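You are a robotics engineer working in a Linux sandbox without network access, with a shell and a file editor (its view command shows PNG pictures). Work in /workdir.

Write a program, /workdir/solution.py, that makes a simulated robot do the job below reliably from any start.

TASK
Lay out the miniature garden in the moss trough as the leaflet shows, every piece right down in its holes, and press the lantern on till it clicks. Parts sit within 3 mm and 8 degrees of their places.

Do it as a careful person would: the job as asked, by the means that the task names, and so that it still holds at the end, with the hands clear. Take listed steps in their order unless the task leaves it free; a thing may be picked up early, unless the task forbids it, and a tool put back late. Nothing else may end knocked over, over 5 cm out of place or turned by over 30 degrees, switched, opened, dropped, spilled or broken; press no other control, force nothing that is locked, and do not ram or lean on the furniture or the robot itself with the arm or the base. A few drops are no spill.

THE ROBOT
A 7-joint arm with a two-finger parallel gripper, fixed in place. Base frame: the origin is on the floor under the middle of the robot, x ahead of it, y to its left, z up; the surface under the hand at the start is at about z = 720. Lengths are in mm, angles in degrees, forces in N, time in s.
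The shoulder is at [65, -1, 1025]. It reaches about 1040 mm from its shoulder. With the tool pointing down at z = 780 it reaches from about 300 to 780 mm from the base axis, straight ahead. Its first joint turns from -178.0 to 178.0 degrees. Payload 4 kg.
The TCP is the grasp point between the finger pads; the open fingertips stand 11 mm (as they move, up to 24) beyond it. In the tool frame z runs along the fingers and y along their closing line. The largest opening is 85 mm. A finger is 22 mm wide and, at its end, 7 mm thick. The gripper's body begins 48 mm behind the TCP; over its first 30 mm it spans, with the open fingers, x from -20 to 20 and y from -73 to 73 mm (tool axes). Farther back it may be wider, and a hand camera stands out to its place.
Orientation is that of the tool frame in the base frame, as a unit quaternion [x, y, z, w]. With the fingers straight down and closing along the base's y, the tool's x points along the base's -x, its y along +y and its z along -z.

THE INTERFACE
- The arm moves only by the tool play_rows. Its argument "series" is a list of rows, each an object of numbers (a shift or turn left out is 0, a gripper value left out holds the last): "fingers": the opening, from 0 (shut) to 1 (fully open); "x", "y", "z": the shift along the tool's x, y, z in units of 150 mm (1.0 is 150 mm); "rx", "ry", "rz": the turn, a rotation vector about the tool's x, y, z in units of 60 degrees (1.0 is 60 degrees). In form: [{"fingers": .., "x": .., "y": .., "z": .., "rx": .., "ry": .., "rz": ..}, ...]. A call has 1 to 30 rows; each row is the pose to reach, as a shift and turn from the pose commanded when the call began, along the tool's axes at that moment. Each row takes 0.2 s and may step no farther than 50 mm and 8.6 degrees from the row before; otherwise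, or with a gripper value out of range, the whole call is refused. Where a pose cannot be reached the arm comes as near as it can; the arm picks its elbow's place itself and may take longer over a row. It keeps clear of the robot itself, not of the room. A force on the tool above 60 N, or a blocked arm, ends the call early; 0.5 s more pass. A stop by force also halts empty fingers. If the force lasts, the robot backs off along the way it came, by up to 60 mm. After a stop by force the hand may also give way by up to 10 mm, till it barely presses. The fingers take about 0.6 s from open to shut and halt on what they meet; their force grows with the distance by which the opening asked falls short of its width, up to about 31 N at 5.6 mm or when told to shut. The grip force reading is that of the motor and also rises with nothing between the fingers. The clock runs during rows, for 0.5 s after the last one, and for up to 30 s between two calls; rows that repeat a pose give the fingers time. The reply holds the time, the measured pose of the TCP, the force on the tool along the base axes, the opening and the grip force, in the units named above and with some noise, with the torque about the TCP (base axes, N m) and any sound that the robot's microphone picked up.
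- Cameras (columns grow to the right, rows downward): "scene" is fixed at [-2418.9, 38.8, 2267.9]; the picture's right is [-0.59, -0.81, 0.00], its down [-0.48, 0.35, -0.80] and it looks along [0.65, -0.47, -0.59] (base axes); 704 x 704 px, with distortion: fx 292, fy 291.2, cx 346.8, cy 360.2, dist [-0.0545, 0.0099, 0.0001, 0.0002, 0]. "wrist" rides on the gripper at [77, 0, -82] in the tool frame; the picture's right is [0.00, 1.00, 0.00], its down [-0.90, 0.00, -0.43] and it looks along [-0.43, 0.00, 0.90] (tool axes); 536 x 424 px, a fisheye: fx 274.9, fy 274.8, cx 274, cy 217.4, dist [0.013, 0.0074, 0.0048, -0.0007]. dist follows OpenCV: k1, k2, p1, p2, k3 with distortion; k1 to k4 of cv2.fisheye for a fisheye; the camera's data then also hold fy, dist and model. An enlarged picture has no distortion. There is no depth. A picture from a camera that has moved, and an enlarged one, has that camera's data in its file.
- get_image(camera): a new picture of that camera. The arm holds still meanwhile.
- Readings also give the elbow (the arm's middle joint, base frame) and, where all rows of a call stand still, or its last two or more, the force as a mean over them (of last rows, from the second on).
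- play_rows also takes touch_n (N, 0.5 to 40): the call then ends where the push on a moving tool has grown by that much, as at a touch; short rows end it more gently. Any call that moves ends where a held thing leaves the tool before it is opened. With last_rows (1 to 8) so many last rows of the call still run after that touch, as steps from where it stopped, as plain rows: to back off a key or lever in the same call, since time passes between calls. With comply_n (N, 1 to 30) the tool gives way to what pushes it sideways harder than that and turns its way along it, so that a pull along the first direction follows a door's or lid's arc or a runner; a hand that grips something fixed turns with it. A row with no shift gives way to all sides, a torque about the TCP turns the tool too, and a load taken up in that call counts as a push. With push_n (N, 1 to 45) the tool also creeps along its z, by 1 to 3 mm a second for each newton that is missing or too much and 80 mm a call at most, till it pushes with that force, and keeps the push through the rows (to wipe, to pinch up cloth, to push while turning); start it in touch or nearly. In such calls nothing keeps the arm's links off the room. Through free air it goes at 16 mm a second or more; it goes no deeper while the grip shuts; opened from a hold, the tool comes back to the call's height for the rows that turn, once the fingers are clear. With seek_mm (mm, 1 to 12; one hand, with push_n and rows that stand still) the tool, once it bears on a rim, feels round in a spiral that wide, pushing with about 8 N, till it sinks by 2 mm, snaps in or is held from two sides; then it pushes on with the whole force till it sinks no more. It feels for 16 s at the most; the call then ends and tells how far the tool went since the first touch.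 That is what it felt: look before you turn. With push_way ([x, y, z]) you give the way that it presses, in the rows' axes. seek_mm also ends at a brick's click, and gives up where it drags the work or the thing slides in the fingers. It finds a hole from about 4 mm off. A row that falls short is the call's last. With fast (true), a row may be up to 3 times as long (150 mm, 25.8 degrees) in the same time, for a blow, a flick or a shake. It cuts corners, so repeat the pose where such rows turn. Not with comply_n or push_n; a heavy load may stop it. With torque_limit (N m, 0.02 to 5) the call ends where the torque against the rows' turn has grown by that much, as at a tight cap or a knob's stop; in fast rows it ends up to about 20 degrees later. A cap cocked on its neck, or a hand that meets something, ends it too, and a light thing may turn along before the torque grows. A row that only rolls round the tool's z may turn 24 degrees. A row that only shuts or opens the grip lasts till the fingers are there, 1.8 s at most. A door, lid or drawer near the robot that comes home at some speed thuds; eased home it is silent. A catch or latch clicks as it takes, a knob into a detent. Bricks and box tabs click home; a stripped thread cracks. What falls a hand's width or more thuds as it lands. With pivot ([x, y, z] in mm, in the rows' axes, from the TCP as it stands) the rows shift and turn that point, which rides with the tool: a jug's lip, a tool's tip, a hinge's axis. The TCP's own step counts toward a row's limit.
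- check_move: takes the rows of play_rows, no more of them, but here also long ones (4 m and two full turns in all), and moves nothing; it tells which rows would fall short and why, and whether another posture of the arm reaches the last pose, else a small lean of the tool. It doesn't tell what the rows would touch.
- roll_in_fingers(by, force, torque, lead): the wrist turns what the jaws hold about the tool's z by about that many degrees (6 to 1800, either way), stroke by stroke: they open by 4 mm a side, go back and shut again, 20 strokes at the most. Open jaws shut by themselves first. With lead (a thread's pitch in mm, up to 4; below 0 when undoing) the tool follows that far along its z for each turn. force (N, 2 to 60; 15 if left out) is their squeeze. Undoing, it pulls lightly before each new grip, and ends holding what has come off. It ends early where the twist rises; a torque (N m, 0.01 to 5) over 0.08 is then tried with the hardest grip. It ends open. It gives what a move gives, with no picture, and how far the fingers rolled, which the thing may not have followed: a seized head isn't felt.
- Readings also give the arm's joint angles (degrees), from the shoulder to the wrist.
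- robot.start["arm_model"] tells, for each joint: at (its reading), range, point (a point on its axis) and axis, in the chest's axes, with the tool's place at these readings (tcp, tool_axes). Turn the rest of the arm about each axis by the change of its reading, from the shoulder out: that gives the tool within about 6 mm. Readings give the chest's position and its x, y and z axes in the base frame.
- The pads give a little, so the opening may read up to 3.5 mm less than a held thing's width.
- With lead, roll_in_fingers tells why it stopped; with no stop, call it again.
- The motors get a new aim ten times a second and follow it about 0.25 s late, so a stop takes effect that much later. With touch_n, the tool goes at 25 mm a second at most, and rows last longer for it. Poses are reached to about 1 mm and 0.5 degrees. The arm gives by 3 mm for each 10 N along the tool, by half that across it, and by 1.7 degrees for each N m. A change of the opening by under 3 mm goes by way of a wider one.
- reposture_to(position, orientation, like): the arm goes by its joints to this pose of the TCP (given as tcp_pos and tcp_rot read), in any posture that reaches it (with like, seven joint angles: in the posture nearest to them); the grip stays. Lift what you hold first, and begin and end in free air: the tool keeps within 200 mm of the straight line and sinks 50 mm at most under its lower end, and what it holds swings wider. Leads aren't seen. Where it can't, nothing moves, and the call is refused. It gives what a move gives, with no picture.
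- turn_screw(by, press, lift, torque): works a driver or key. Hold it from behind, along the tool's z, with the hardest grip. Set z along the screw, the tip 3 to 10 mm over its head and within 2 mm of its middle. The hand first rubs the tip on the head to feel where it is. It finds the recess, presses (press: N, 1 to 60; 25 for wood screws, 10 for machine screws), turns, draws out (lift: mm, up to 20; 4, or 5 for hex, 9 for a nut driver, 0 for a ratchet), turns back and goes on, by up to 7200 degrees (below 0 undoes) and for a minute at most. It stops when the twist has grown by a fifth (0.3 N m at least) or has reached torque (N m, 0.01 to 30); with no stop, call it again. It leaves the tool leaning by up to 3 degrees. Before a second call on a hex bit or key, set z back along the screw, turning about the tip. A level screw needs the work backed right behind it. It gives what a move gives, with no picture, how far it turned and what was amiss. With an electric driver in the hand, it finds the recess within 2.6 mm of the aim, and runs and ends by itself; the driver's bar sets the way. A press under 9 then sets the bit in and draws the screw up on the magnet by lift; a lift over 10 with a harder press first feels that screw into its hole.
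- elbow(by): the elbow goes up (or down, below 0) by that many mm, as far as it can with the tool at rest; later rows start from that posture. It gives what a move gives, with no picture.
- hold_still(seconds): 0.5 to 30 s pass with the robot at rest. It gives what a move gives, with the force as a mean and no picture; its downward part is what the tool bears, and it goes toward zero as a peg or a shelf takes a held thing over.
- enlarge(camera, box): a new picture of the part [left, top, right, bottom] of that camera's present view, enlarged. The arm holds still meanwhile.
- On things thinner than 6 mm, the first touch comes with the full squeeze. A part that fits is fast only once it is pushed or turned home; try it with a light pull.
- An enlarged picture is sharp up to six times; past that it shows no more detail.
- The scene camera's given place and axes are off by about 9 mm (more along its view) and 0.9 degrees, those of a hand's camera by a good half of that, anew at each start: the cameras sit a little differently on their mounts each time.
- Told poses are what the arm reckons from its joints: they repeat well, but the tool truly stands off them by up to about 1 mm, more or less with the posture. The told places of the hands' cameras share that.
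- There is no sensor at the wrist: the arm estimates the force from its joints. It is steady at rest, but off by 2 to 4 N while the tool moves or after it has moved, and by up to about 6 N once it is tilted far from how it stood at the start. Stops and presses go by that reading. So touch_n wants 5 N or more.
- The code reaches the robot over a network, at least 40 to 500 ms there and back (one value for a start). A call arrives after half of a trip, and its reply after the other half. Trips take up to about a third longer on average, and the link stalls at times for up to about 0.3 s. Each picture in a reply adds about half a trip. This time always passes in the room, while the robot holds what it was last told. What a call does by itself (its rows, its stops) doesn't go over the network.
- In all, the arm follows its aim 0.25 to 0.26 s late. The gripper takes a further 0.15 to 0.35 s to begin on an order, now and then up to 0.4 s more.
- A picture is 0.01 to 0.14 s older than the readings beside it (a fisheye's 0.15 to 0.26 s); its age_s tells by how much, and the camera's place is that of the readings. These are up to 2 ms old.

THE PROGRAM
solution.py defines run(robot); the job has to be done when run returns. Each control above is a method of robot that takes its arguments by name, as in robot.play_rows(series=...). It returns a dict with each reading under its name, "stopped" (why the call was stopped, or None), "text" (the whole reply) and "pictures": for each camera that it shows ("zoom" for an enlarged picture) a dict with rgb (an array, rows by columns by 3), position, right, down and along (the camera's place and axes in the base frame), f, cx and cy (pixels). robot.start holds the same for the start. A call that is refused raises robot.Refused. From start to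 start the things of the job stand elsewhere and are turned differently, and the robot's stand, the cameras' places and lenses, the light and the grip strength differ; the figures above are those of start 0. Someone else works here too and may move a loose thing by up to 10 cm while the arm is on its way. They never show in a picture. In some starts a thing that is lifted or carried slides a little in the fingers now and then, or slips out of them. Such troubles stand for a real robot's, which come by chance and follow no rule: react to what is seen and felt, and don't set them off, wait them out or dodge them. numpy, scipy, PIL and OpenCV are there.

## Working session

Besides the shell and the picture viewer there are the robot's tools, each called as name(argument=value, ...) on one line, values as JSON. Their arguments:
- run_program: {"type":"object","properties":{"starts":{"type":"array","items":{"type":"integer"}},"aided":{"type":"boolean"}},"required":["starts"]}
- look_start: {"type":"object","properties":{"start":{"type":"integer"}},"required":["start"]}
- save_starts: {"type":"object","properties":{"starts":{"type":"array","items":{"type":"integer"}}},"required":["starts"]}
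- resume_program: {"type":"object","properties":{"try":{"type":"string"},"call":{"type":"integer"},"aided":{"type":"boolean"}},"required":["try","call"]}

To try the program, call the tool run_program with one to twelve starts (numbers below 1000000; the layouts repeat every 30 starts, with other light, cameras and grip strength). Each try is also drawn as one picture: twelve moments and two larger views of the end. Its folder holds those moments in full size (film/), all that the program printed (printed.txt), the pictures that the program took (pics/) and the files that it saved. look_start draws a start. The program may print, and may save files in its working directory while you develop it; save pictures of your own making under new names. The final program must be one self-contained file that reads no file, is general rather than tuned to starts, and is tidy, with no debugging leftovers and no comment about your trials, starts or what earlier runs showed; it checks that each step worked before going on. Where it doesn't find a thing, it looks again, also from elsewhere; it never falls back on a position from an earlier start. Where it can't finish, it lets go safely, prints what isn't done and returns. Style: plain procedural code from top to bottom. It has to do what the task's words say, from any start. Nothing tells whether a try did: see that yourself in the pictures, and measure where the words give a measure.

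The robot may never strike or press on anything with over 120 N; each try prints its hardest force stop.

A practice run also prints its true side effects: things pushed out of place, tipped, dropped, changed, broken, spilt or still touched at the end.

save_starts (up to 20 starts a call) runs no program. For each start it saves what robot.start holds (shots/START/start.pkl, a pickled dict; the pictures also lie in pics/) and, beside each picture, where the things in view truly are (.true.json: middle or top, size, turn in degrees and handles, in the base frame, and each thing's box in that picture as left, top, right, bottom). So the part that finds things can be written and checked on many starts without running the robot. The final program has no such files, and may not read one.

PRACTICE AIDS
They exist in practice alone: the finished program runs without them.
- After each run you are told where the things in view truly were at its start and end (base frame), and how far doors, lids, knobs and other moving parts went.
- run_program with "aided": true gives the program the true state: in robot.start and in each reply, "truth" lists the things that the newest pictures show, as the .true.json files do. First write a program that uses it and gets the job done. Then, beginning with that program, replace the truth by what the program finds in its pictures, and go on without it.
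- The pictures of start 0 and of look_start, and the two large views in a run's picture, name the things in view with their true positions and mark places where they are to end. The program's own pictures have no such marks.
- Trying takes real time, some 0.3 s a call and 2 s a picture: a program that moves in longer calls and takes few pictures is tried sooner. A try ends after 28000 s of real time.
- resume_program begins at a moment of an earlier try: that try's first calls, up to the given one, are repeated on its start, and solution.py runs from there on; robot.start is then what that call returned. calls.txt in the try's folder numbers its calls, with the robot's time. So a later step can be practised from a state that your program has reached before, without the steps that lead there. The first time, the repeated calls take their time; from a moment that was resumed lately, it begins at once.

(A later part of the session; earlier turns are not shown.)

```bash
cd /workdir; for s in 3 11 13 14 15 16; do echo "=== $s"; grep -h "SETBACK\|untangle\|ANYHOW\|seek\|SLID\|HEARD\|MAKESHIFT\|GARDEN\|STOPPED\|END\|aside" runs/013_start$s/log.txt | cut -c1-190; done
```

```text
=== 3
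[  65 c46 v13] untangle False True [-19.9, -4.9, -35.6, 124.6, -8.4, 45.9, 138.5] [[ -29.   33.   -0.   78.   -8.   88. -119.]]
[ 451 c260 v69] untangle False True [-49.4, 38.5, -18.5, 91.4, 20.8, 26.6, 122.8] [[-48.  66.   0.  26. -22.  93. -56.]]
[ 477 c277 v71] untangle False True [-24.3, 69.4, 36.1, 41.3, -34.4, 76.6, -101.8] [[-18.  55.  -0.  68.  15.  65.  56.]]
[ 545 c311 v78] untangle False False [-2.5, 68.9, 11.9, 28.5, -6.4, 112.0, 9.3] [[-26.  51.  -0.  58. -21.  92.  18.]]
[ 545 c311 v78] untangle True False [-2.5, 68.9, 11.9, 28.5, -6.4, 112.0, 9.3] [[-26.  51.  -0.  58. -21.  92.  18.]]
[ 780 c431 v105] untangle False False [7.0, 77.3, -37.6, 21.7, -3.2, 92.7, 34.7] [[41. 55. -0. 44.  8. 76. 17.]]
[ 780 c432 v105] untangle True True [7.0, 77.3, -37.6, 21.7, -3.2, 92.7, 34.7] [[41. 55. -0. 44.  8. 76. 17.]]
[ 796 c445 v107] untangle False True [20.4, 41.3, -27.1, 86.4, 36.8, 32.7, 97.0] [[  37.   71.   -0.   22.    0.   88. -138.]]
[ 898 c495 v119]    HEARD  snap
[1004 c560 v134] untangle False True [2.2, 9.6, -5.6, 132.2, 32.3, 31.9, 116.6] [[-14.  29.   0. 115.  -4.  43. -18.]]
[1072 c596 v143] plan seat tilt 84 total 25.4 pick 2.0 own 5.3 leave 0.6 stop 17.6 w 37 lean 15 -> 14 [-257.  -27.  749.] tilt 83 short 0 MAKESHIFT inf
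[1150 c635 v151]    seek [ 0.1 -1.3 -7.1] [-1.4, 0.6, 0.3] stopped in row 8: it sank and bears again, or is held from two sides; the commanded pose is now the measured one
[1171 c653 v154] untangle False True [-56.2, 32.6, -52.7, 126.6, -19.7, 16.3, 166.8] [[-43.  58.  -0.  44. -12.  99. -48.]]
[1346 c747 v174] untangle False False [-14.0, 23.3, -26.9, 132.5, 72.7, 43.4, 149.5] [[-45.  37.  -0.  88. -19.  72. -36.]]
[1346 c762 v174] untangle True False [-14.0, 23.3, -26.9, 132.5, 72.7, 43.4, 149.5] [[-45.  37.  -0.  88. -19.  72. -36.]]
[1458 c815 v187] END real 1535 cpu 63
=== 11
[  58 c46 v13] untangle False True [10.6, -7.4, 4.2, 127.4, -6.7, 46.4, 146.6] [[ -33.   37.   -0.   71.   -7.   92. -115.]]
[ 463 c290 v75] untangle False True [44.7, 30.4, 42.5, 112.1, 20.0, 35.9, 5.5] [[-55.  37.  -0. 120. -71.  52. 144.]]
[ 486 c305 v79] plan bridge tilt 38 total 19.7 pick 0.3 own 4.7 leave 0.3 stop 14.3 w 32 lean 10 -> 15 [280.  -5. 746.] tilt 50 short 0 MAKESHIFT 19.7
[ 612 c381 v94] untangle False True [43.4, 38.3, -1.1, 101.7, 0.6, 40.4, 107.0] [[ -1.  41.   0.  87.  -0.  52. -89.]]
[ 734 c460 v112] untangle False True [18.9, 41.4, -25.4, 104.1, 25.8, 40.2, 111.9] [[  2.  31.   0. 101.  -0.  48. -92.]]
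[ 751 c468 v114]    HEARD  snap
[ 848 c527 v128] untangle False True [58.4, 38.8, 11.4, 127.1, 34.2, 52.1, -130.0] [[-55.  14.   0. 135. -41.  43. -95.]]
[ 905 c568 v135] untangle False False [-18.1, 26.1, -49.2, 130.8, 78.3, 52.3, 135.7] [[ 28.  31.   0. 103. -37.  41. -59.]]
[ 905 c583 v135] untangle True False [-18.1, 26.1, -49.2, 130.8, 78.3, 52.3, 135.7] [[ 28.  31.   0. 103. -37.  41. -59.]]
[1047 c665 v153] untangle False True [-58.8, 54.0, -16.1, 54.2, -7.1, 86.2, -56.5] [[-39.  45.  -0.  81.   0.  54. 128.]]
[1184 c749 v171] untangle False False [-60.7, 39.2, 28.7, 123.9, -72.6, 66.4, -161.1] [[-33.  35.  -0. 103.   0.  43. -57.]]
[1184 c764 v171] untangle True False [-60.7, 39.2, 28.7, 123.9, -72.6, 66.4, -161.1] [[-33.  35.  -0. 103.   0.  43. -57.]]
[1330 c852 v192] untangle False True [-24.4, 12.6, -35.4, 116.2, 24.1, 28.8, 104.3] [[  6.  34.   0.  83.  -0.  62. -96.]]
[1469 c938 v210] untangle False True [-36.0, 13.1, -40.9, 118.2, 12.5, 23.9, 119.3] [[  6.  33.   0.  85.   0.  60. -99.]]
[1730 c1100 v246] untangle False True [-22.5, 12.8, -34.4, 116.0, 25.9, 29.2, 101.8] [[  6.  34.   0.  84.   0.  62. -97.]]
[1780 c1133 v252] untangle False True [-23.3, 12.0, -33.6, 117.2, 23.0, 27.0, 105.1] [[  6.  34.  -0.  85.   0.  61. -96.]]
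[1886 c1200 v265] untangle False True [14.8, 36.3, 14.9, 86.4, -10.2, 58.3, 93.1] [[  6.  35.  -0.  85.   0.  60. -96.]]
[1925 c1227 v270] untangle False True [-13.1, 11.7, -24.6, 115.5, 22.7, 29.6, 104.5] [[  6.  34.   0.  84.   0.  61. -94.]]
[2151 c1366 v303] END real 2344 cpu 74
=== 13
[ 283 c151 v43] untangle False False [65.3, 37.8, 16.4, 120.2, -80.2, 51.7, -155.6] [[ 91.  42.  -0.  92.   3.  43. 100.]]
[ 283 c161 v43] untangle True False [65.3, 37.8, 16.4, 120.2, -80.2, 51.7, -155.6] [[ 91.  42.  -0.  92.   3.  43. 100.]]
[ 911 c465 v121] untangle False True [70.8, 46.4, -15.2, 83.9, -29.4, 25.0, 143.3] [[  88.   68.    0.   29.  -13.   74. -121.]]
[1010 c516 v131] untangle False True [86.4, 61.1, 4.8, 52.2, -4.4, 66.7, 66.8] [[  67.   43.    0.   77.   -0.   60. -112.]]
[1033 c524 v133]    HEARD  snap
[1478 c730 v181] untangle False False [-5.4, 37.2, 18.3, 125.6, -76.7, 58.0, -158.1] [[ 38.  35.  -0. 104.  23.  42.  80.]]
[1478 c740 v181] untangle True False [-5.4, 37.2, 18.3, 125.6, -76.7, 58.0, -158.1] [[ 38.  35.  -0. 104.  23.  42.  80.]]
[1517 c756 v182] untangle False True [26.9, 40.3, -13.9, 103.9, 37.6, 41.5, 68.1] [[ 59.  39.   0.  97. -22.  43. -88.]]
[1645 c824 v196] untangle False False [69.2, 25.2, -22.7, 128.4, 77.0, 44.2, 143.3] [[ 56.  55.  -0.  39. -14.  99.   5.]]
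[1645 c839 v196] untangle True False [69.2, 25.2, -22.7, 128.4, 77.0, 44.2, 143.3] [[ 56.  55.  -0.  39. -14.  99.   5.]]
[1712 c863 v202] END real 1672 cpu 66
=== 14
[ 232 c149 v43] untangle False True [61.4, 53.9, -13.2, 84.6, -57.4, 32.4, 154.7] [[  86.   77.   -0.   15.  -11.   86. -110.]]
[ 254 c158 v44] untangle False False [90.5, 79.1, 29.2, 17.3, -39.9, 83.8, -105.3] [[ 62.  68.   0.  27.  -4.  99. -17.]]
[ 254 c168 v44] untangle True False [90.5, 79.1, 29.2, 17.3, -39.9, 83.8, -105.3] [[ 62.  68.   0.  27.  -4.  99. -17.]]
[ 276 c174 v45]    SLID [4.5 7.9] [0.3 0.5 4.5] 0.90 0.81
[ 276 c174 v45] SETBACK roof it has shifted too far in the fingers
[ 276 c174 v45]   aside tilt 8 total 1.1 pick 0.0 own 0.0 leave 0.1 stop 1.0 w 56 lean 15 -> 4 [-285.  -89.  749.] tilt 27 short 0
[ 292 c187 v46] untangle False True [74.1, 56.9, -28.7, 58.8, 22.7, 73.2, 125.5] [[  75.   38.    0.   85.  -27.   49. -103.]]
[ 336 c212 v50] untangle False True [95.8, 54.3, 17.9, 71.2, -17.4, 57.1, -121.0] [[65. 51. -0. 62.  0. 66. 70.]]
[ 544 c319 v75]    seek [-3.3 -1.1 -0.7] [-1.6, -1.6, 0.5] stopped in row 8: it sank and bears again, or is held from two sides; the commanded pose is now the measured one
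[ 585 c348 v81] untangle False True [30.2, 33.2, 6.3, 101.9, -31.9, 61.3, -97.9] [[ 36.  33.  -0. 113. -23.  40. 124.]]
[ 600 c351 v81]    HEARD  thud
[ 670 c390 v88]    SLID [3.8 3.2] [3.  0.4 2.2] 0.83 0.84
[ 684 c396 v89]    seek [ 1.  -0.2  0.6] [-0.7, -0.7, 0.4] stopped in row 8: it sank and bears again, or is held from two sides; the commanded pose is now the measured one
[ 861 c489 v110] untangle False True [59.3, 79.4, -10.6, 41.5, -41.0, 92.2, 126.9] [[ 40.  76.  -0.  29. -36. 103. -54.]]
[ 869 c491 v110] untangle True True [87.2, 46.5, 35.1, 65.5, -25.7, 75.3, 16.7] [[ 40.  76.  -0.  29. -36. 103. -54.]]
[ 892 c503 v112] untangle False False [37.1, 86.6, 6.0, 2.4, -44.3, 116.9, -61.7] [[ 58.  55.  -0.  39.  -3.  95. -43.]]
[ 892 c504 v112] untangle True True [37.1, 86.6, 6.0, 2.4, -44.3, 116.9, -61.7] [[ 58.  55.  -0.  39.  -3.  95. -43.]]
[ 942 c537 v119] untangle False True [89.2, 59.6, -19.0, 56.7, 17.9, 65.9, 46.3] [[  62.   43.    0.   83.   -0.   54. -107.]]
[ 978 c557 v124] untangle False True [3.1, 43.7, -25.0, 120.1, 110.4, -33.7, -31.5] [[ 70.  65.  -0.  28. -13. 101.   6.]]
[1030 c583 v130]    HEARD  snap
[1142 c644 v145] SETBACK toadstool there is no room to grip it
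[1170 c656 v148] SETBACK toadstool there is no room to grip it
[1193 c668 v152] SETBACK toadstool there is no room to grip it
[1216 c678 v155] SETBACK toadstool there is no room to grip it
[1240 c688 v158] plan toadstool tilt 73 total 20.1 pick 3.0 own 6.4 leave 0.4 stop 10.3 w 23 lean 20 -> 12 [249.   5. 747.] tilt 73 short 0 MAKESHIFT inf
[1240 c688 v158] untangle False False [-25.7, 38.2, -28.3, 130.9, 112.8, -25.4, 30.2] [[47. 48. -0. 83.  9. 68. 97.]]
[1240 c689 v158] untangle True True [-25.7, 38.2, -28.3, 130.9, 112.8, -25.4, 30.2] [[47. 48. -0. 83.  9. 68. 97.]]
[1308 c720 v163] untangle False True [-26.0, 44.9, -32.9, 110.6, -45.8, 24.6, 173.1] [[  7.  70.  -0.  43. -33.  95. -47.]]
[1652 c899 v204] untangle False True [84.8, 27.0, 6.1, 119.1, 47.7, 45.1, -41.2] [[ -0.  40.  -0. 125. -73.  51. 177.]]
[1701 c925 v211] END real 1755 cpu 95
=== 15
[ 493 c315 v82] untangle False True [-58.2, 61.2, -26.9, 92.4, -48.7, 39.9, 130.6] [[  3.  66.  -0.  35.  -1. 102.  -3.]]
[ 512 c326 v84] untangle False False [4.5, 73.9, 15.4, 13.8, -15.1, 116.4, -1.3] [[ -9.  44.  -0.  65. -17.  79.   1.]]
[ 512 c326 v84] untangle True False [4.5, 73.9, 15.4, 13.8, -15.1, 116.4, -1.3] [[ -9.  44.  -0.  65. -17.  79.   1.]]
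[ 534 c344 v87] untangle False True [-54.0, 37.5, -38.1, 116.1, -47.5, 19.8, 167.1] [[-41.  58.   0.  46. -16.  94. -47.]]
[ 757 c476 v120]    HEARD  snap
[ 788 c501 v125] untangle False True [-4.0, 17.7, -14.7, 128.0, 46.0, 40.9, 75.0] [[-44.  27.  -0. 111. -30.  55. -87.]]
[ 845 c533 v131] untangle False True [49.3, 28.8, 23.1, 118.1, 43.4, 36.3, -33.0] [[-43.  39.   0. 123. -75.  51. 154.]]
[ 978 c602 v147]    seek [ 1.1  3.2 -3.2] [1.2, 0.2, 4.3] stopped in row 8: it sank and bears again, or is held from two sides; the commanded pose is now the measured one
[1148 c701 v170] untangle False True [-22.1, 20.5, 1.9, 121.3, -0.9, 12.6, 142.0] [[ -36.   60.   -0.   45.  -19.   97. -101.]]
[1162 c712 v171] untangle False True [-30.2, 60.0, 17.1, 45.2, -32.0, 99.4, -94.5] [[-22.  41.  -0.  88.   0.  50. 112.]]
[1247 c759 v183] END real 1255 cpu 54
=== 16
[ 166 c118 v36]    SLID [3.6 0.7] [-0.6  0.1  3.6] 0.92 0.73
[ 206 c144 v43] plan roof tilt 22 total 25.3 pick 3.1 own 6.6 leave 8.3 stop 7.4 w 52 lean 45 -> 67 [-325.  -25.  744.] tilt 0 short 0 MAKESHIFT inf
[ 714 c438 v114]    HEARD  snap
[ 832 c509 v131]    SLID [2.7 1.5] [ 1.4  0.4 -2.3] 0.07 0.81
[ 895 c545 v139]    STOPPED stopped in row 17: the held thing left the tool; the commanded pose is now the measured one
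[ 895 c545 v139] SETBACK seat the arm stopped short (stopped in row 17: the held thing left the tool; the commanded pose is now the measured one)
[ 990 c604 v152] untangle False True [73.2, 80.6, -51.6, 17.9, 39.3, 78.4, 49.8] [[  77.   61.    0.   48.   13.   79. -125.]]
[1102 c678 v169] untangle False True [11.1, 48.5, 0.2, 66.6, -22.8, 79.6, -97.4] [[39. 40. -0. 94. 21. 46. 82.]]
[1250 c763 v190] END real 1246 cpu 56
```

```bash
cd /workdir; for s in 3 11 13 14 15 16; do echo "=== $s"; grep -h "PLACED\|FINAL" runs/013_start$s/log.txt | cut -d']' -f2- | awk '{printf "%s |", $0} END {print ""}' | cut -c1-1900; done; grep -n "chimney" -A8 runs/013_start11/log.txt | sed -n 1,60p | cut -c1-170
```

```text
=== 3
 PLACED cottage [-0.3 -0.3  0.7] 0.27 | PLACED roof [0.2 0.4 0.2] 1.15 | PLACED chimney [-0.3  0.4  2.1] 1.16 | PLACED well [-0.2  1.1  0.7] 0.13 | PLACED canopy [-0.5  0.7  0.3] 0.39 | PLACED bridge [-0.   0.3  0.6] 0.23 | PLACED fir [ 0.4 -0.1  0.5] 0.1 | PLACED post [ 0.4 -0.1  0.4] 0.13 | PLACED lantern [-0.2 -0.4  0.3] 0.12 | PLACED toadstool [ 0.2 -0.1  0.5] 0.12 | PLACED toadstool [ 0.  -0.4  0.6] 0.05 | PLACED seat [ 0.3 -0.2  0.1] 0.79 | PLACED fence [-0.  -0.5  0.3] 1.15 | PLACED fence [0.5 0.2 0.5] 0.76 | PLACED fence [ 0.7  0.6 -0. ] 0.45 | FINAL cottage True 0.42 0.72 [ 0.4 -0.2  0.3] 1.31 | FINAL roof True 0.93 0.69 [0.  0.3 0.2] 0.91 | FINAL chimney True 0.69 0.62 [-0.   0.2  2.1] 4.04 | FINAL well True 0.72 0.83 [-0.3  1.1  0.7] 0.42 | FINAL canopy True 0.77 0.69 [-0.1  0.8  0.3] 0.14 | FINAL bridge True 0.25 0.71 [0.  0.1 0.4] 0.34 | FINAL fir True 0.70 0.61 [ 0.1 -0.3  0.3] 0.2 | FINAL post True 0.24 0.73 [-0.3 -0.8  1. ] 0.95 | FINAL lantern True 0.55 0.73 [-0.  -0.7  0.1] 0.87 | FINAL toadstool True 0.67 0.73 [-0.2 -0.1  0.4] 1.39 | FINAL toadstool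 True 0.67 0.72 [-0.6 -0.1  0.5] 1.07 | FINAL seat True 0.80 0.70 [ 0.3 -0.4  0.7] 1.17 | FINAL fence True 0.85 0.59 [-0.3 -0.5  0.7] 1.39 | FINAL fence True 0.89 0.60 [ 0.1 -0.4  0.8] 0.76 | FINAL fence True 0.88 0.58 [-0.   0.8  0.7] 0.54 |
=== 11
 PLACED cottage [-0.7 -0.2  1. ] 0.19 | PLACED roof [-0.9 -0.1  0.2] 0.52 | PLACED chimney [-0.9 -0.5  2.2] 1.65 | PLACED well [ 0.4 -0.5  1.2] 0.14 | PLACED canopy [-0.1  0.   0.2] 0.18 | PLACED bridge [ 0.3 -0.5  1.1] 0.42 | PLACED fir [-0.2  0.1  0.8] 0.06 | PLACED post [-0.1 -0.4  0.7] 0.15 | PLACED lantern [-0.4 -0.4  1. ] 0.13 | PLACED toadstool [ 0.1 -0.3  1.4] 0.05 | PLACED toadstool [-0.7  0.3  1.2] 0.23 | PLACED seat [-0.1  0.   0.9] 0.5 | PLACED fence [-0.1  0.1  1.4] 0.17 | PLACED fence [-0.5 -0.1  1.3] 0.14 | PLACED fence [0.  0.2 1.3] 0.39 | FINAL cottage True 0.44 0.73 [-0.5 -0.5  0.6] 1.37 | FINAL roof True 0.93 0.70 [-1.  -0.5  0.6] 0.76 | FINAL chimney False 0.69 0.62 [-0.3 -0.6  2.5] 4.8 | FINAL well True 0.69 0.82 [ 0.3 -0.6  0.6] 0.69 | FINAL canopy True 0.72 0.72 [-0.4 -0.1  0.2] 0.44 | FINAL bridge True 0.25 0.72 [ 0.1 -0.4  0.9] 0.42 | FINAL fir True 0.70 0.66 [-0.2  0.3  0.6] 0.26 | FINAL post True 0.21 0.73 [-0.1 -0.3  1.4] 0.6 | FINAL lantern True 0.57 0.71 [-0.3 -0.4  0.6] 0.56 | FINAL toadstool True 0.66 0.72 [-0.2 -0.6  0.7] 0.95 | FINAL toadstool True 0.67 0.73 [-0.7  0.2  1.1] 0.2 | FINAL seat True 0.81 0.68 [0.2 0.  0.9] 0.82 | FINAL fence True 0.88 0.56 [-0.2  0.2  1.2] 0.33 | FINAL fence True 0.87 0.58 [-0.4 -0.1  1.3] 0.3 | FINAL fence True 0.87 0.56 [-0.3  0.1  1.3] 0.2 | FINAL cottage True 0.59 0.71 [ 0.3  0.4 -0.3] 0.6 | FINAL roof True 0.92 0.67 [0.5 0.7 0.4] 1.04 | FINAL well True 0.68 0.83 [ 0.3 -0.6  1.3] 1.11 | FINAL canopy True 0.71 0.67 [-0.3  0.1  0.2] 0.47 | FINAL bridge True 0.22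 0.73 [-0.  -0.3  1.1] 0.22 | FINAL fir True 0.67 0.65 [-0.2  0.2  0.5] 0.29 | FINAL post True 0.25 0.74 [-0.2 -0.2  1.2] 1.05 | FINAL lantern True 0.51 0.71 [-0.2 -0.3  0.5] 0.42 | FINAL toadstool True 0.66 0.72 [-0.3 -0.2  0.9] 0.73 | FINAL toadstool True 0.67 0.71 [-0.5  0.6  1.1] 1.13 | FINAL seat True 0.82 0.68 [ 0.3 -0.1  0.9] 1.39 | FINAL
=== 13
 PLACED cottage [0.2 0.1 0.6] 0.11 | PLACED roof [-0.2  0.9 -0.1] 0.57 | PLACED chimney [-0.3  0.9  1.8] 0.56 | PLACED well [0.2 0.2 0.4] 0.22 | PLACED canopy [-0.2  0.4 -0.1] 0.06 | PLACED bridge [-0.3  0.1  0.2] 0.87 | PLACED fir [-0.1 -0.1 -0.1] 0.09 | PLACED post [ 0.3 -0.2  0.1] 0.37 | PLACED lantern [-0.3 -0.3 -0.1] 0.18 | PLACED toadstool [-0.1 -0.3  0.4] 0.08 | PLACED toadstool [-0.5  0.1  0.3] 0.13 | PLACED seat [-0.1 -0.6  0.1] 0.93 | PLACED fence [ 0.7 -0.1  0.1] 0.47 | PLACED fence [ 0.4 -0.1  0.4] 0.07 | PLACED fence [0.4 0.4 0.4] 0.56 | FINAL cottage True 0.57 0.66 [ 0.4 -0.4  0.9] 0.3 | FINAL roof True 0.93 0.67 [-0.1  0.8 -0.2] 0.75 | FINAL chimney True 0.68 0.65 [-0.2  1.   1.9] 1.38 | FINAL well True 0.59 0.85 [ 0.5  0.1 -0.3] 0.99 | FINAL canopy True 0.72 0.71 [-0.1  0.4 -0.1] 0.16 | FINAL bridge True 0.25 0.74 [-0.2  0.2  0.3] 0.6 | FINAL fir True 0.78 0.66 [-0.2 -0.1 -0.1] 0.34 | FINAL post True 0.28 0.75 [-0.2 -0.5  1. ] 0.3 | FINAL lantern True 0.51 0.71 [-0.3 -0.4  0.1] 0.2 | FINAL toadstool True 0.68 0.73 [-0.  -0.5 -0. ] 0.81 | FINAL toadstool True 0.68 0.74 [-0.5  0.1  0. ] 0.8 | FINAL seat True 0.83 0.68 [-0.2 -0.7  0.2] 1.3 | FINAL fence True 0.83 0.59 [ 0.5 -0.1  0.5] 0.42 | FINAL fence True 0.86 0.59 [ 0.3 -0.3  0.7] 0.2 | FINAL fence True 0.87 0.58 [0.3 0.2 0.4] 0.54 |
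=== 14
 PLACED cottage [-0.   0.3  0.7] 0.46 | PLACED roof [-0.2  0.8 -0.2] 0.51 | PLACED chimney [-0.4  0.7  2. ] 1.37 | PLACED well [ 0.9 -0.8  0.5] 0.15 | PLACED canopy [ 0.9  0.  -0.1] 0.07 | PLACED bridge [0.5 0.1 0.4] 0.57 | PLACED fir [-0.1  0.4  0.1] 0.16 | PLACED post [-0.4  0.   0.2] 0.04 | PLACED lantern [-0.1  0.1  0.1] 0.14 | PLACED toadstool [ 0.2 -0.3  0.5] 0.14 | PLACED toadstool [0.  0.1 0.8] 0.16 | PLACED seat [-0.3  0.2  0.3] 0.51 | PLACED fence [-0.3  0.7  0.3] 0.43 | PLACED fence [-0.2  0.   0.4] 0.34 | PLACED fence [-0.4 -0.3  0.1] 0.24 | FINAL cottage True 0.59 0.71 [-0.5  0.2  0.5] 0.67 | FINAL roof True 0.94 0.70 [-0.7  1.   0.1] 0.77 | FINAL chimney True 0.72 0.67 [-0.6  0.9  2.2] 2.13 | FINAL well True 0.70 0.87 [ 0.6 -0.4 -0.4] 1.17 | FINAL canopy True 0.76 0.74 [ 0.6  0.1 -0.3] 0.37 | FINAL bridge True 0.25 0.74 [0.4 0.3 0.4] 0.72 | FINAL fir True 0.75 0.68 [-0.2  0.6  0.4] 0.08 | FINAL post True 0.27 0.78 [-0.2  0.2  0.5] 0.23 | FINAL lantern True 0.55 0.77 [-0.1  0.2  0.2] 0.03 | FINAL toadstool True 0.68 0.77 [ 0.3 -0.   0. ] 0.32 | FINAL toadstool True 0.68 0.77 [0.1 0.4 0.5] 0.24 | FINAL seat True 0.81 0.74 [-0.6  0.1  0.4] 0.83 | FINAL fence True 0.82 0.66 [-0.2  0.6  0.5] 0.14 | FINAL fence True 0.88 0.65 [-0.4  0.1  0.5] 0.24 | FINAL fence True 0.84 0.64 [-0.3  0.1  0.3] 0.24 |
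=== 15
 PLACED cottage [-0.3  0.2  0.9] 0.18 | PLACED roof [0.5 0.7 0.1] 0.31 | PLACED chimney [ 1.2 -0.7  2.1] 1.72 | PLACED well [0.4 0.1 0.5] 0.22 | PLACED canopy [0.3 0.  0.1] 0.38 | PLACED bridge [ 0.2 -0.3  0.6] 0.55 | PLACED fir [0.6 0.1 0.7] 0.13 | PLACED post [ 0.5 -0.1  0.4] 0.06 | PLACED lantern [ 0.2 -0.   0.3] 0.34 | PLACED toadstool [ 0.2 -0.6  0.4] 0.25 | PLACED toadstool [-0.5 -0.3  0.8] 0.14 | PLACED seat [0.4 0.7 0.4] 0.82 | PLACED fence [-0.5  0.4  0.6] 0.66 | PLACED fence [-0.6  0.3  0.4] 0.84 | PLACED fence [-0.2 -0.1  0.6] 0.17 | FINAL cottage True 0.50 0.73 [ 0.4  0.  -0.6] 0.64 | FINAL roof True 0.93 0.69 [ 0.5 -0.4 -0.2] 0.3 | FINAL chimney True 0.69 0.65 [ 0.8 -0.8  2. ] 3.67 | FINAL well True 0.63 0.85 [-0.3  0.5  0.2] 0.59 | FINAL canopy True 0.72 0.71 [-0.1  0.4 -0.2] 0.32 | FINAL bridge True 0.24 0.70 [ 0.3 -0.1 -0. ] 0.33 | FINAL fir True 0.64 0.65 [0.2 0.6 0.2] 0.22 | FINAL post True 0.19 0.73 [-0.2 -0.2  0.4] 0.27 | FINAL lantern True 0.51 0.74 [-0.2  0.1  0.1] 0.35 | FINAL toadstool True 0.67 0.73 [ 0.2 -0.2  0.5] 0.72 | FINAL toadstool True 0.68 0.75 [-0.6 -0.   0.6] 0.89 | FINAL seat True 0.78 0.70 [0.3 0.3 0.2] 1.03 | FINAL fence True 0.81 0.63 [-0.4  0.5  0.4] 0.76 | FINAL fence True 0.84 0.62 [-0.5  0.4  0.5] 0.83 | FINAL fence True 0.85 0.58 [-0.1  0.3  0.6] 0.35 |
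=== 16
 PLACED cottage [0.3 0.5 0.6] 0.2 | PLACED roof [ 0.7  1.  -0.3] 0.2 | PLACED chimney [0.8 0.7 1.8] 0.77 | PLACED well [0.4 0.  0.3] 0.11 | PLACED canopy [ 0.6 -0.6 -0.1] 0.38 | PLACED bridge [0.1 0.2 0.5] 0.68 | PLACED fir [-0.1 -0.1  0.6] 0.19 | PLACED post [-0.3  0.1  0.2] 0.09 | PLACED lantern [-0.6  0.2 -0.1] 0.13 | PLACED toadstool [ 0.2 -0.3  0.3] 0.06 | PLACED toadstool [-0.1 -0.1  0.7] 0.07 | PLACED seat [-0.4  0.2  0.2] 0.55 | PLACED fence [0.1 0.7 0.2] 0.18 | PLACED fence [-0.2  0.3  0.3] 0.24 | PLACED fence [-0.4 -0.3  0.2] 0.2 | FINAL cottage True 0.54 0.79 [-0.1  0.4 -0.1] 0.52 | FINAL roof True 0.93 0.71 [ 0.3  1.2 -0.2] 0.37 | FINAL chimney True 0.68 0.69 [0.5 0.5 1.9] 0.97 | FINAL well True 0.71 0.88 [-0.1  0.   0.5] 0.39 | FINAL canopy True 0.77 0.73 [ 0.2 -0.2 -0.1] 0.4 | FINAL bridge True 0.26 0.78 [-0.1  0.3  0. ] 0.68 | FINAL fir True 0.79 0.67 [-0.6  0.1  0.5] 0.24 | FINAL post True 0.24 0.78 [-0.6  0.2  0.2] 0.16 | FINAL lantern True 0.53 0.77 [-0.6  0.1  0.1] 0.28 | FINAL toadstool True 0.69 0.79 [-0.1  0.1  0.5] 0.4 | FINAL toadstool True 0.69 0.80 [-0.1  0.1  0.6] 0.3 | FINAL seat True 0.81 0.73 [-0.6 -0.   0.1] 0.71 | FINAL fence True 0.86 0.67 [0.2 0.6 0.3] 0.3 | FINAL fence True 0.88 0.67 [-0.   0.6  0.1] 0.22 | FINAL fence True 0.86 0.69 [-0.3 -0.1  0.3] 0.13 |
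71:[ 287 c188 v52] inspect chimney True 0.68 0.65 at [-215.  -85.  752.] tilt 1 err [ 0.2  0.  -0.3] true tilt 0
72:[ 287 c188 v52] plan chimney tilt 1 total 1.0 pick 0.0 own 0.5 leave 0.5 stop 0.0 w 10 lean 1 -> 0 final short 0
73-[ 287 c188 v52] elbow 105.04 [-58.4, 59.4, -61.4, 112.2, 9.2, 37.7, 133.0]
74-[ 290 c189 v52]   now [-42.7, 44.8, -32.1, 112.8, -30.9, 42.9, 171.4]
75-[ 299 c193 v53]    close loose 0.82 0.73 tight 0.82 0.73 (([-0.2,  0.2,  0.1]), ([-0.9,  1.9,  0.2])) (([-0.2, -0. , -0.1]), ([-0.2,  1. , -0.1]))
76-[ 305 c196 v53]    grip 10.1 10.0 36.5 [0.1, -0.1, 1.0]
77-[ 308 c197 v53] elbow 28.91 [54.9, 40.3, 43.8, 110.8, -41.0, 44.9, -78.3]
78-[ 309 c198 v53]   now [40.1, 35.3, 20.9, 110.2, -21.4, 37.4, -96.5]
79-[ 312 c201 v54]    close loose 0.54 0.70 tight 0.54 0.69 (([-0.3, -0.2,  0.3]), ([0.3, 0.6, 0.1])) (([-0. , -0.1, -0. ]), ([ 0.2,  0.2, -0.1]))
80-[ 312 c201 v54]    in hand at [-77.  46. 875.] tilt 0 err [-0.4  0.6  0. ] true tilt 1
--
86:[ 335 c216 v58] inspect chimney True 0.73 0.69 at [-78.  45. 833.] tilt 1 err [-0.7  0.1 -0.6] true tilt 0
87:[ 335 c216 v58] PLACED chimney [-0.9 -0.5  2.2] 1.65
88-[ 335 c216 v58] elbow 53.2 [92.4, 38.3, 62.9, 127.9, 34.3, 19.1, -122.6]
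89-[ 338 c217 v58]   now [67.8, 26.8, 25.2, 127.1, 66.9, 38.1, -154.9]
90-[ 347 c223 v60] elbow 31.53 [-44.2, 38.2, -44.8, 103.8, 68.1, 45.6, 47.5]
91-[ 349 c224 v60]   now [-28.5, 31.7, -19.6, 104.5, 51.1, 33.0, 59.2]
92-[ 353 c227 v61] inspect well True 0.81 0.75 at [215.  90. 746.] tilt 0 err [ 0.4 -0.4 -0.4] true tilt 0
93-[ 353 c227 v61] plan well tilt 0 total 0.8 pick 0.1 own 0.5 leave 0.2 stop 0.0 w 32 lean 0 -> 0 final short 0
94-[ 353 c227 v61] elbow 68.73 [-77.7, 72.7, -52.2, 63.2, 3.6, 68.5, 89.3]
95-[ 356 c228 v61]   now [-61.6, 62.4, -9.6, 64.2, -36.8, 75.6, 113.5]
--
400:[1274 c812 v183] FINAL chimney False 0.69 0.62 [-0.3 -0.6  2.5] 4.8
401-[1274 c812 v183] FINAL well True 0.69 0.82 [ 0.3 -0.6  0.6] 0.69
402-[1274 c812 v183] FINAL canopy True 0.72 0.72 [-0.4 -0.1  0.2] 0.44
403-[1274 c812 v183] FINAL bridge True 0.25 0.72 [ 0.1 -0.4  0.9] 0.42
404-[1274 c812 v183] FINAL fir True 0.70 0.66 [-0.2  0.3  0.6] 0.26
405-[1274 c812 v183] FINAL post True 0.21 0.73 [-0.1 -0.3  1.4] 0.6
406-[1274 c812 v183] FINAL lantern True 0.57 0.71 [-0.3 -0.4  0.6] 0.56
407-[1274 c812 v183] FINAL toadstool True 0.66 0.72 [-0.2 -0.6  0.7] 0.95
408-[1274 c812 v183] FINAL toadstool True 0.67 0.73 [-0.7  0.2  1.1] 0.2
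--
413:[1288 c821 v186] inspect chimney True 0.70 0.67 at [-78.  46. 833.] tilt 1 err [-0.3  0.2 -0.5] true tilt 0
414:[1288 c821 v186] plan chimney tilt 1 total 1.6 pick 0.6 own 0.5 leave 0.5 stop 0.0 w 10 lean 1 -> 0 final short 0
415-[1294 c824 v187]    close loose 0.76 0.75 tight 0.77 0.74 (([ 0.2, -0.2, -0.2]), ([0.1, 2.6, 0.8])) (([-0.2, -0.1, -0.1]), ([-0.2,  1. ,  0.1]))
416-[1300 c827 v187]    grip 10.1 10.0 36.8 [1.3, 0.2, 1.1]
417-[1304 c831 v188]    close loose 0.52 0.68 tight 0.53 0.59 (([-0.8, -0.1, -0.4]), ([0.3, 0.8, 0.2])) (([-0.3, -0.1, -0.2]), ([ 0.2,  0.3, -0.1]))
418-[1304 c831 v188]    in hand at [-78.  46. 875.] tilt 1 err [-0.9  0.3 -0.3] true tilt 2
419-[1304 c831 v188]    target [-1.2 -0.4  0.5] 0.12 0.73 409
420-[1306 c833 v189]    close loose 0.55 0.68 tight 0.55 0.68 (([-0.2,  0.2,  0.1]), ([-0.1, -0.3, -0.1])) (([-0.1,  0.1, -0.1]), ([-0.1, -0.3,  0.1]))
421-[1306 c833 v189]    in hand at [-79.  46. 858.] tilt 0 err [-0.5 -0.2 -0. ] true tilt 0
422-[1306 c833 v189]    target [-1.2 -0.3  0.5] 0.07 0.71 329
--
424:[1330 c846 v192] inspect chimney True 0.69 0.68 at [-77.  45. 834.] tilt 0 err [ 0.1 -0.3  0. ] true tilt 0
425:[1330 c846 v192] plan chimney tilt 0 total 1.5 pick 0.6 own 0.5 leave 0.5 stop 0.0 w 10 lean 0 -> 0 final short 0
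426-[1330 c847 v192] CHECK would fall short: row 22, 23, 24, 25, 26, 27, 28, 29, 30 (row 22: joint 7 at its end (1 is at the shoulder); short by 1.0 mm and 69.0 degrees; 
427-[1330 c848 v192] CHECK would fall short: row 21, 22, 23, 24, 25, 26, 27, 28, 29, 30 (row 21: joint 7 at its end (1 is at the shoulder); short by 1.0 mm and 76.0 degre
428-[1330 c849 v192] CHECK would fall short: row 22, 23, 24, 25, 26, 27, 28, 29, 30 (row 22: joint 6, 7 at its end (1 is at the shoulder); short by 1.0 mm and 66.0 degree
429-[1330 c850 v192] CHECK would fall short: row 22, 23, 24, 25, 26, 27, 28, 29, 30 (row 22: joint 7 at its end (1 is at the shoulder); short by 1.0 mm and 71.0 degrees; 
430-[1330 c851 v192] CHECK would fall short: row 22, 23, 24, 25, 26, 27, 28, 29, 30 (row 22: joint 6, 7 at its end (1 is at the shoulder); short by 2.0 mm and 69.0 degree
431-[1330 c852 v192] untangle False True [-24.4, 12.6, -35.4, 116.2, 24.1, 28.8, 104.3] [[  6.  34.   0.  83.  -0.  62. -96.]]
432-[1341 c856 v193]    close loose 0.78 0.75 tight 0.82 0.74 (([ 0.8, -0.7, -0.2]), ([ 1.3,  2.2, -1. ])) (([ 0. , -0.2,  0. ]), ([-0.3,  0.1, -0.3]))
433-[1347 c859 v193]    grip 10.1 10.0 36.6 [-0.5, 2.0, -0.1]
--
442:[1377 c879 v198] inspect chimney True 0.70 0.67 at [-78.  45. 834.] tilt 0 err [ 0.2 -0.2 -0.3] true tilt 0
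443:[1377 c879 v198] plan chimney tilt 0 total 1.6 pick 0.6 own 0.5 leave 0.5 stop 0.0 w 10 lean 0 -> 0 final short 0
444-[1377 c879 v198] elbow 35.38 [87.5, 32.8, 57.3, 126.5, 41.5, 21.9, -145.1]
445-[1380 c880 v198]   now [65.2, 24.6, 24.6, 125.8, 64.8, 36.8, -168.0]
446-[1384 c883 v199]    close loose 0.73 0.75 tight 0.79 0.74 (([ 0.6, -0.1, -0.1]), ([ 0.6,  2. , -1.1])) (([0. , 0.1, 0. ]), ([-0.3,  0.2, -0.1]))
447-[1390 c886 v199]    grip 10.1 10.0 36.4 [0.1, 1.6, 0.6]
```

```bash
cd /workdir; for s in 3 11 13 14 15 16; do awk '/plan chimney/{f=1} f&&/lower/{print} /PLACED chimney/{f=0}' runs/013_start$s/log.txt | head -3 | cut -c1-150; done; ls runs/013_start3 start0/pics shots/0 shots/0/pics; python3 -c "
import json
d=json.load(open('shots/0/pics/000_wrist.true.json')) if __import__('os').path.exists('shots/0/pics/000_wrist.true.json') else None
print(str(d)[:1800])"
```

```text
[ 354 c201 v55]    lower [-0.2  0.2  2.1] [-0.8, -0.1, -0.1] True False
[ 321 c205 v55]    lower [-0.3 -0.2  1.9] [-0.7, -0.4, 0.7] True False
[1313 c835 v189]    lower [0.4 0.2 2.2] [-0.9, -0.3, 0.9] True True
[1360 c867 v195]    lower [-0.2  0.2  3. ] [-0.1, -0.8, 1.7] True True
[ 416 c215 v55]    lower [-0.4  0.3  1.4] [-0.2, 0.5, 0.1] True False
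[ 417 c255 v61]    lower [0.  0.2 2.6] [1.1, -1.0, 2.0] True False
[ 418 c256 v61]    lower [0.  0.3 2.5] [1.0, -0.6, 6.6] False False
[ 303 c196 v55]    lower [0.1 0.5 1.8] [0.4, 0.1, 1.1] True False
[ 344 c221 v61]    lower [0.  0.1 2.5] [2.2, 0.2, 2.6] True False
[ 345 c222 v61]    lower [0.  0.1 2.3] [0.5, -1.3, 9.1] False False
[ 342 c220 v60]    lower [ 0.4 -0.4  2.1] [0.4, 0.9, 3.3] True False
runs/013_start3:
calls.txt
film
film.png
log.txt
marks
pics
printed.txt
replies.txt
solution.py
views

shots/0:
pics
start.pkl

shots/0/pics:
000_scene.json
000_scene.png
000_scene.true.json
000_wrist.json
000_wrist.png
000_wrist.true.json

start0/pics:
000_scene.json
000_scene.png
000_wrist.json
000_wrist.png
{'time_s': 0.0, 'things': [{'name': 'model cottage', 'centre': [121.0, 623.0, 753.0], 'size': [50.0, 40.0, 54.0], 'yaw': 177.0, 'tilt': 13, 'foot_top_z': [720.0, 787.0], 'box': [373, 117, 421, 157]}, {'name': 'arched bridge', 'centre': [532.0, 73.0, 743.0], 'size': [56.0, 24.0, 35.0], 'yaw': 44.0, 'tilt': 14, 'foot_top_z': [719.0, 767.0], 'box': [113, 306, 127, 325]}, {'name': 'model fir tree', 'centre': [142.0, 465.0, 763.0], 'size': [36.0, 36.0, 86.0], 'yaw': 55.0, 'tilt': 0, 'foot_top_z': [720.0, 806.0], 'box': [281, 135, 305, 159]}, {'name': 'garden seat', 'centre': [217.0, 376.0, 734.0], 'size': [40.0, 16.0, 38.0], 'yaw': -94.0, 'tilt': 98, 'foot_top_z': [718.0, 749.0], 'box': [224, 178, 251, 204]}, {'name': 'model lamp post', 'centre': [216.0, 672.0, 760.0], 'size': [16.0, 16.0, 60.0], 'yaw': -161.0, 'tilt': 0, 'foot_top_z': [730.0, 789.0], 'box': [407, 189, 425, 206]}, {'name': 'spotted toadstool', 'centre': [444.0, 110.0, 742.0], 'size': [25.0, 25.0, 44.0], 'yaw': -172.0, 'tilt': 0, 'foot_top_z': [720.0, 765.0], 'box': [118, 285, 134, 303]}, {'name': 'spotted toadstool',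 'centre': [320.0, 239.0, 742.0], 'size': [25.0, 25.0, 44.0], 'yaw': 104.0, 'tilt': 0, 'foot_top_z': [720.0, 765.0], 'box': [158, 239, 174, 257]}, {'name': 'thatched roof', 'centre': [309.0, 741.0, 743.0], 'size': [56.0, 52.0, 38.0], 'yaw': 25.0, 'tilt': 23, 'foot_top_z': [715.0, 771.0], 'box': [418, 223, 444, 255]}, {'name': 'brick chimney', 'centre': [249.0, 447.0, 751.0], 'size': [10.0, 10.0, 42.0], 'yaw': -45.0, 'tilt': 0, 'foot_top_z': [730.0, 772.0], 'box': [277, 207, 285, 221]}, {'name': 'post lantern', 'centre': [152.0, 565.0, 758.0], 'size': [19.0, 19.0, 28.0], 'yaw': 50.0, 'tilt': 0, 'foot_top_z': [744.0, 772.0], 'box': [353, 150, 368, 164]}, {'name': 'kitchen scale tare button', 'centr
```

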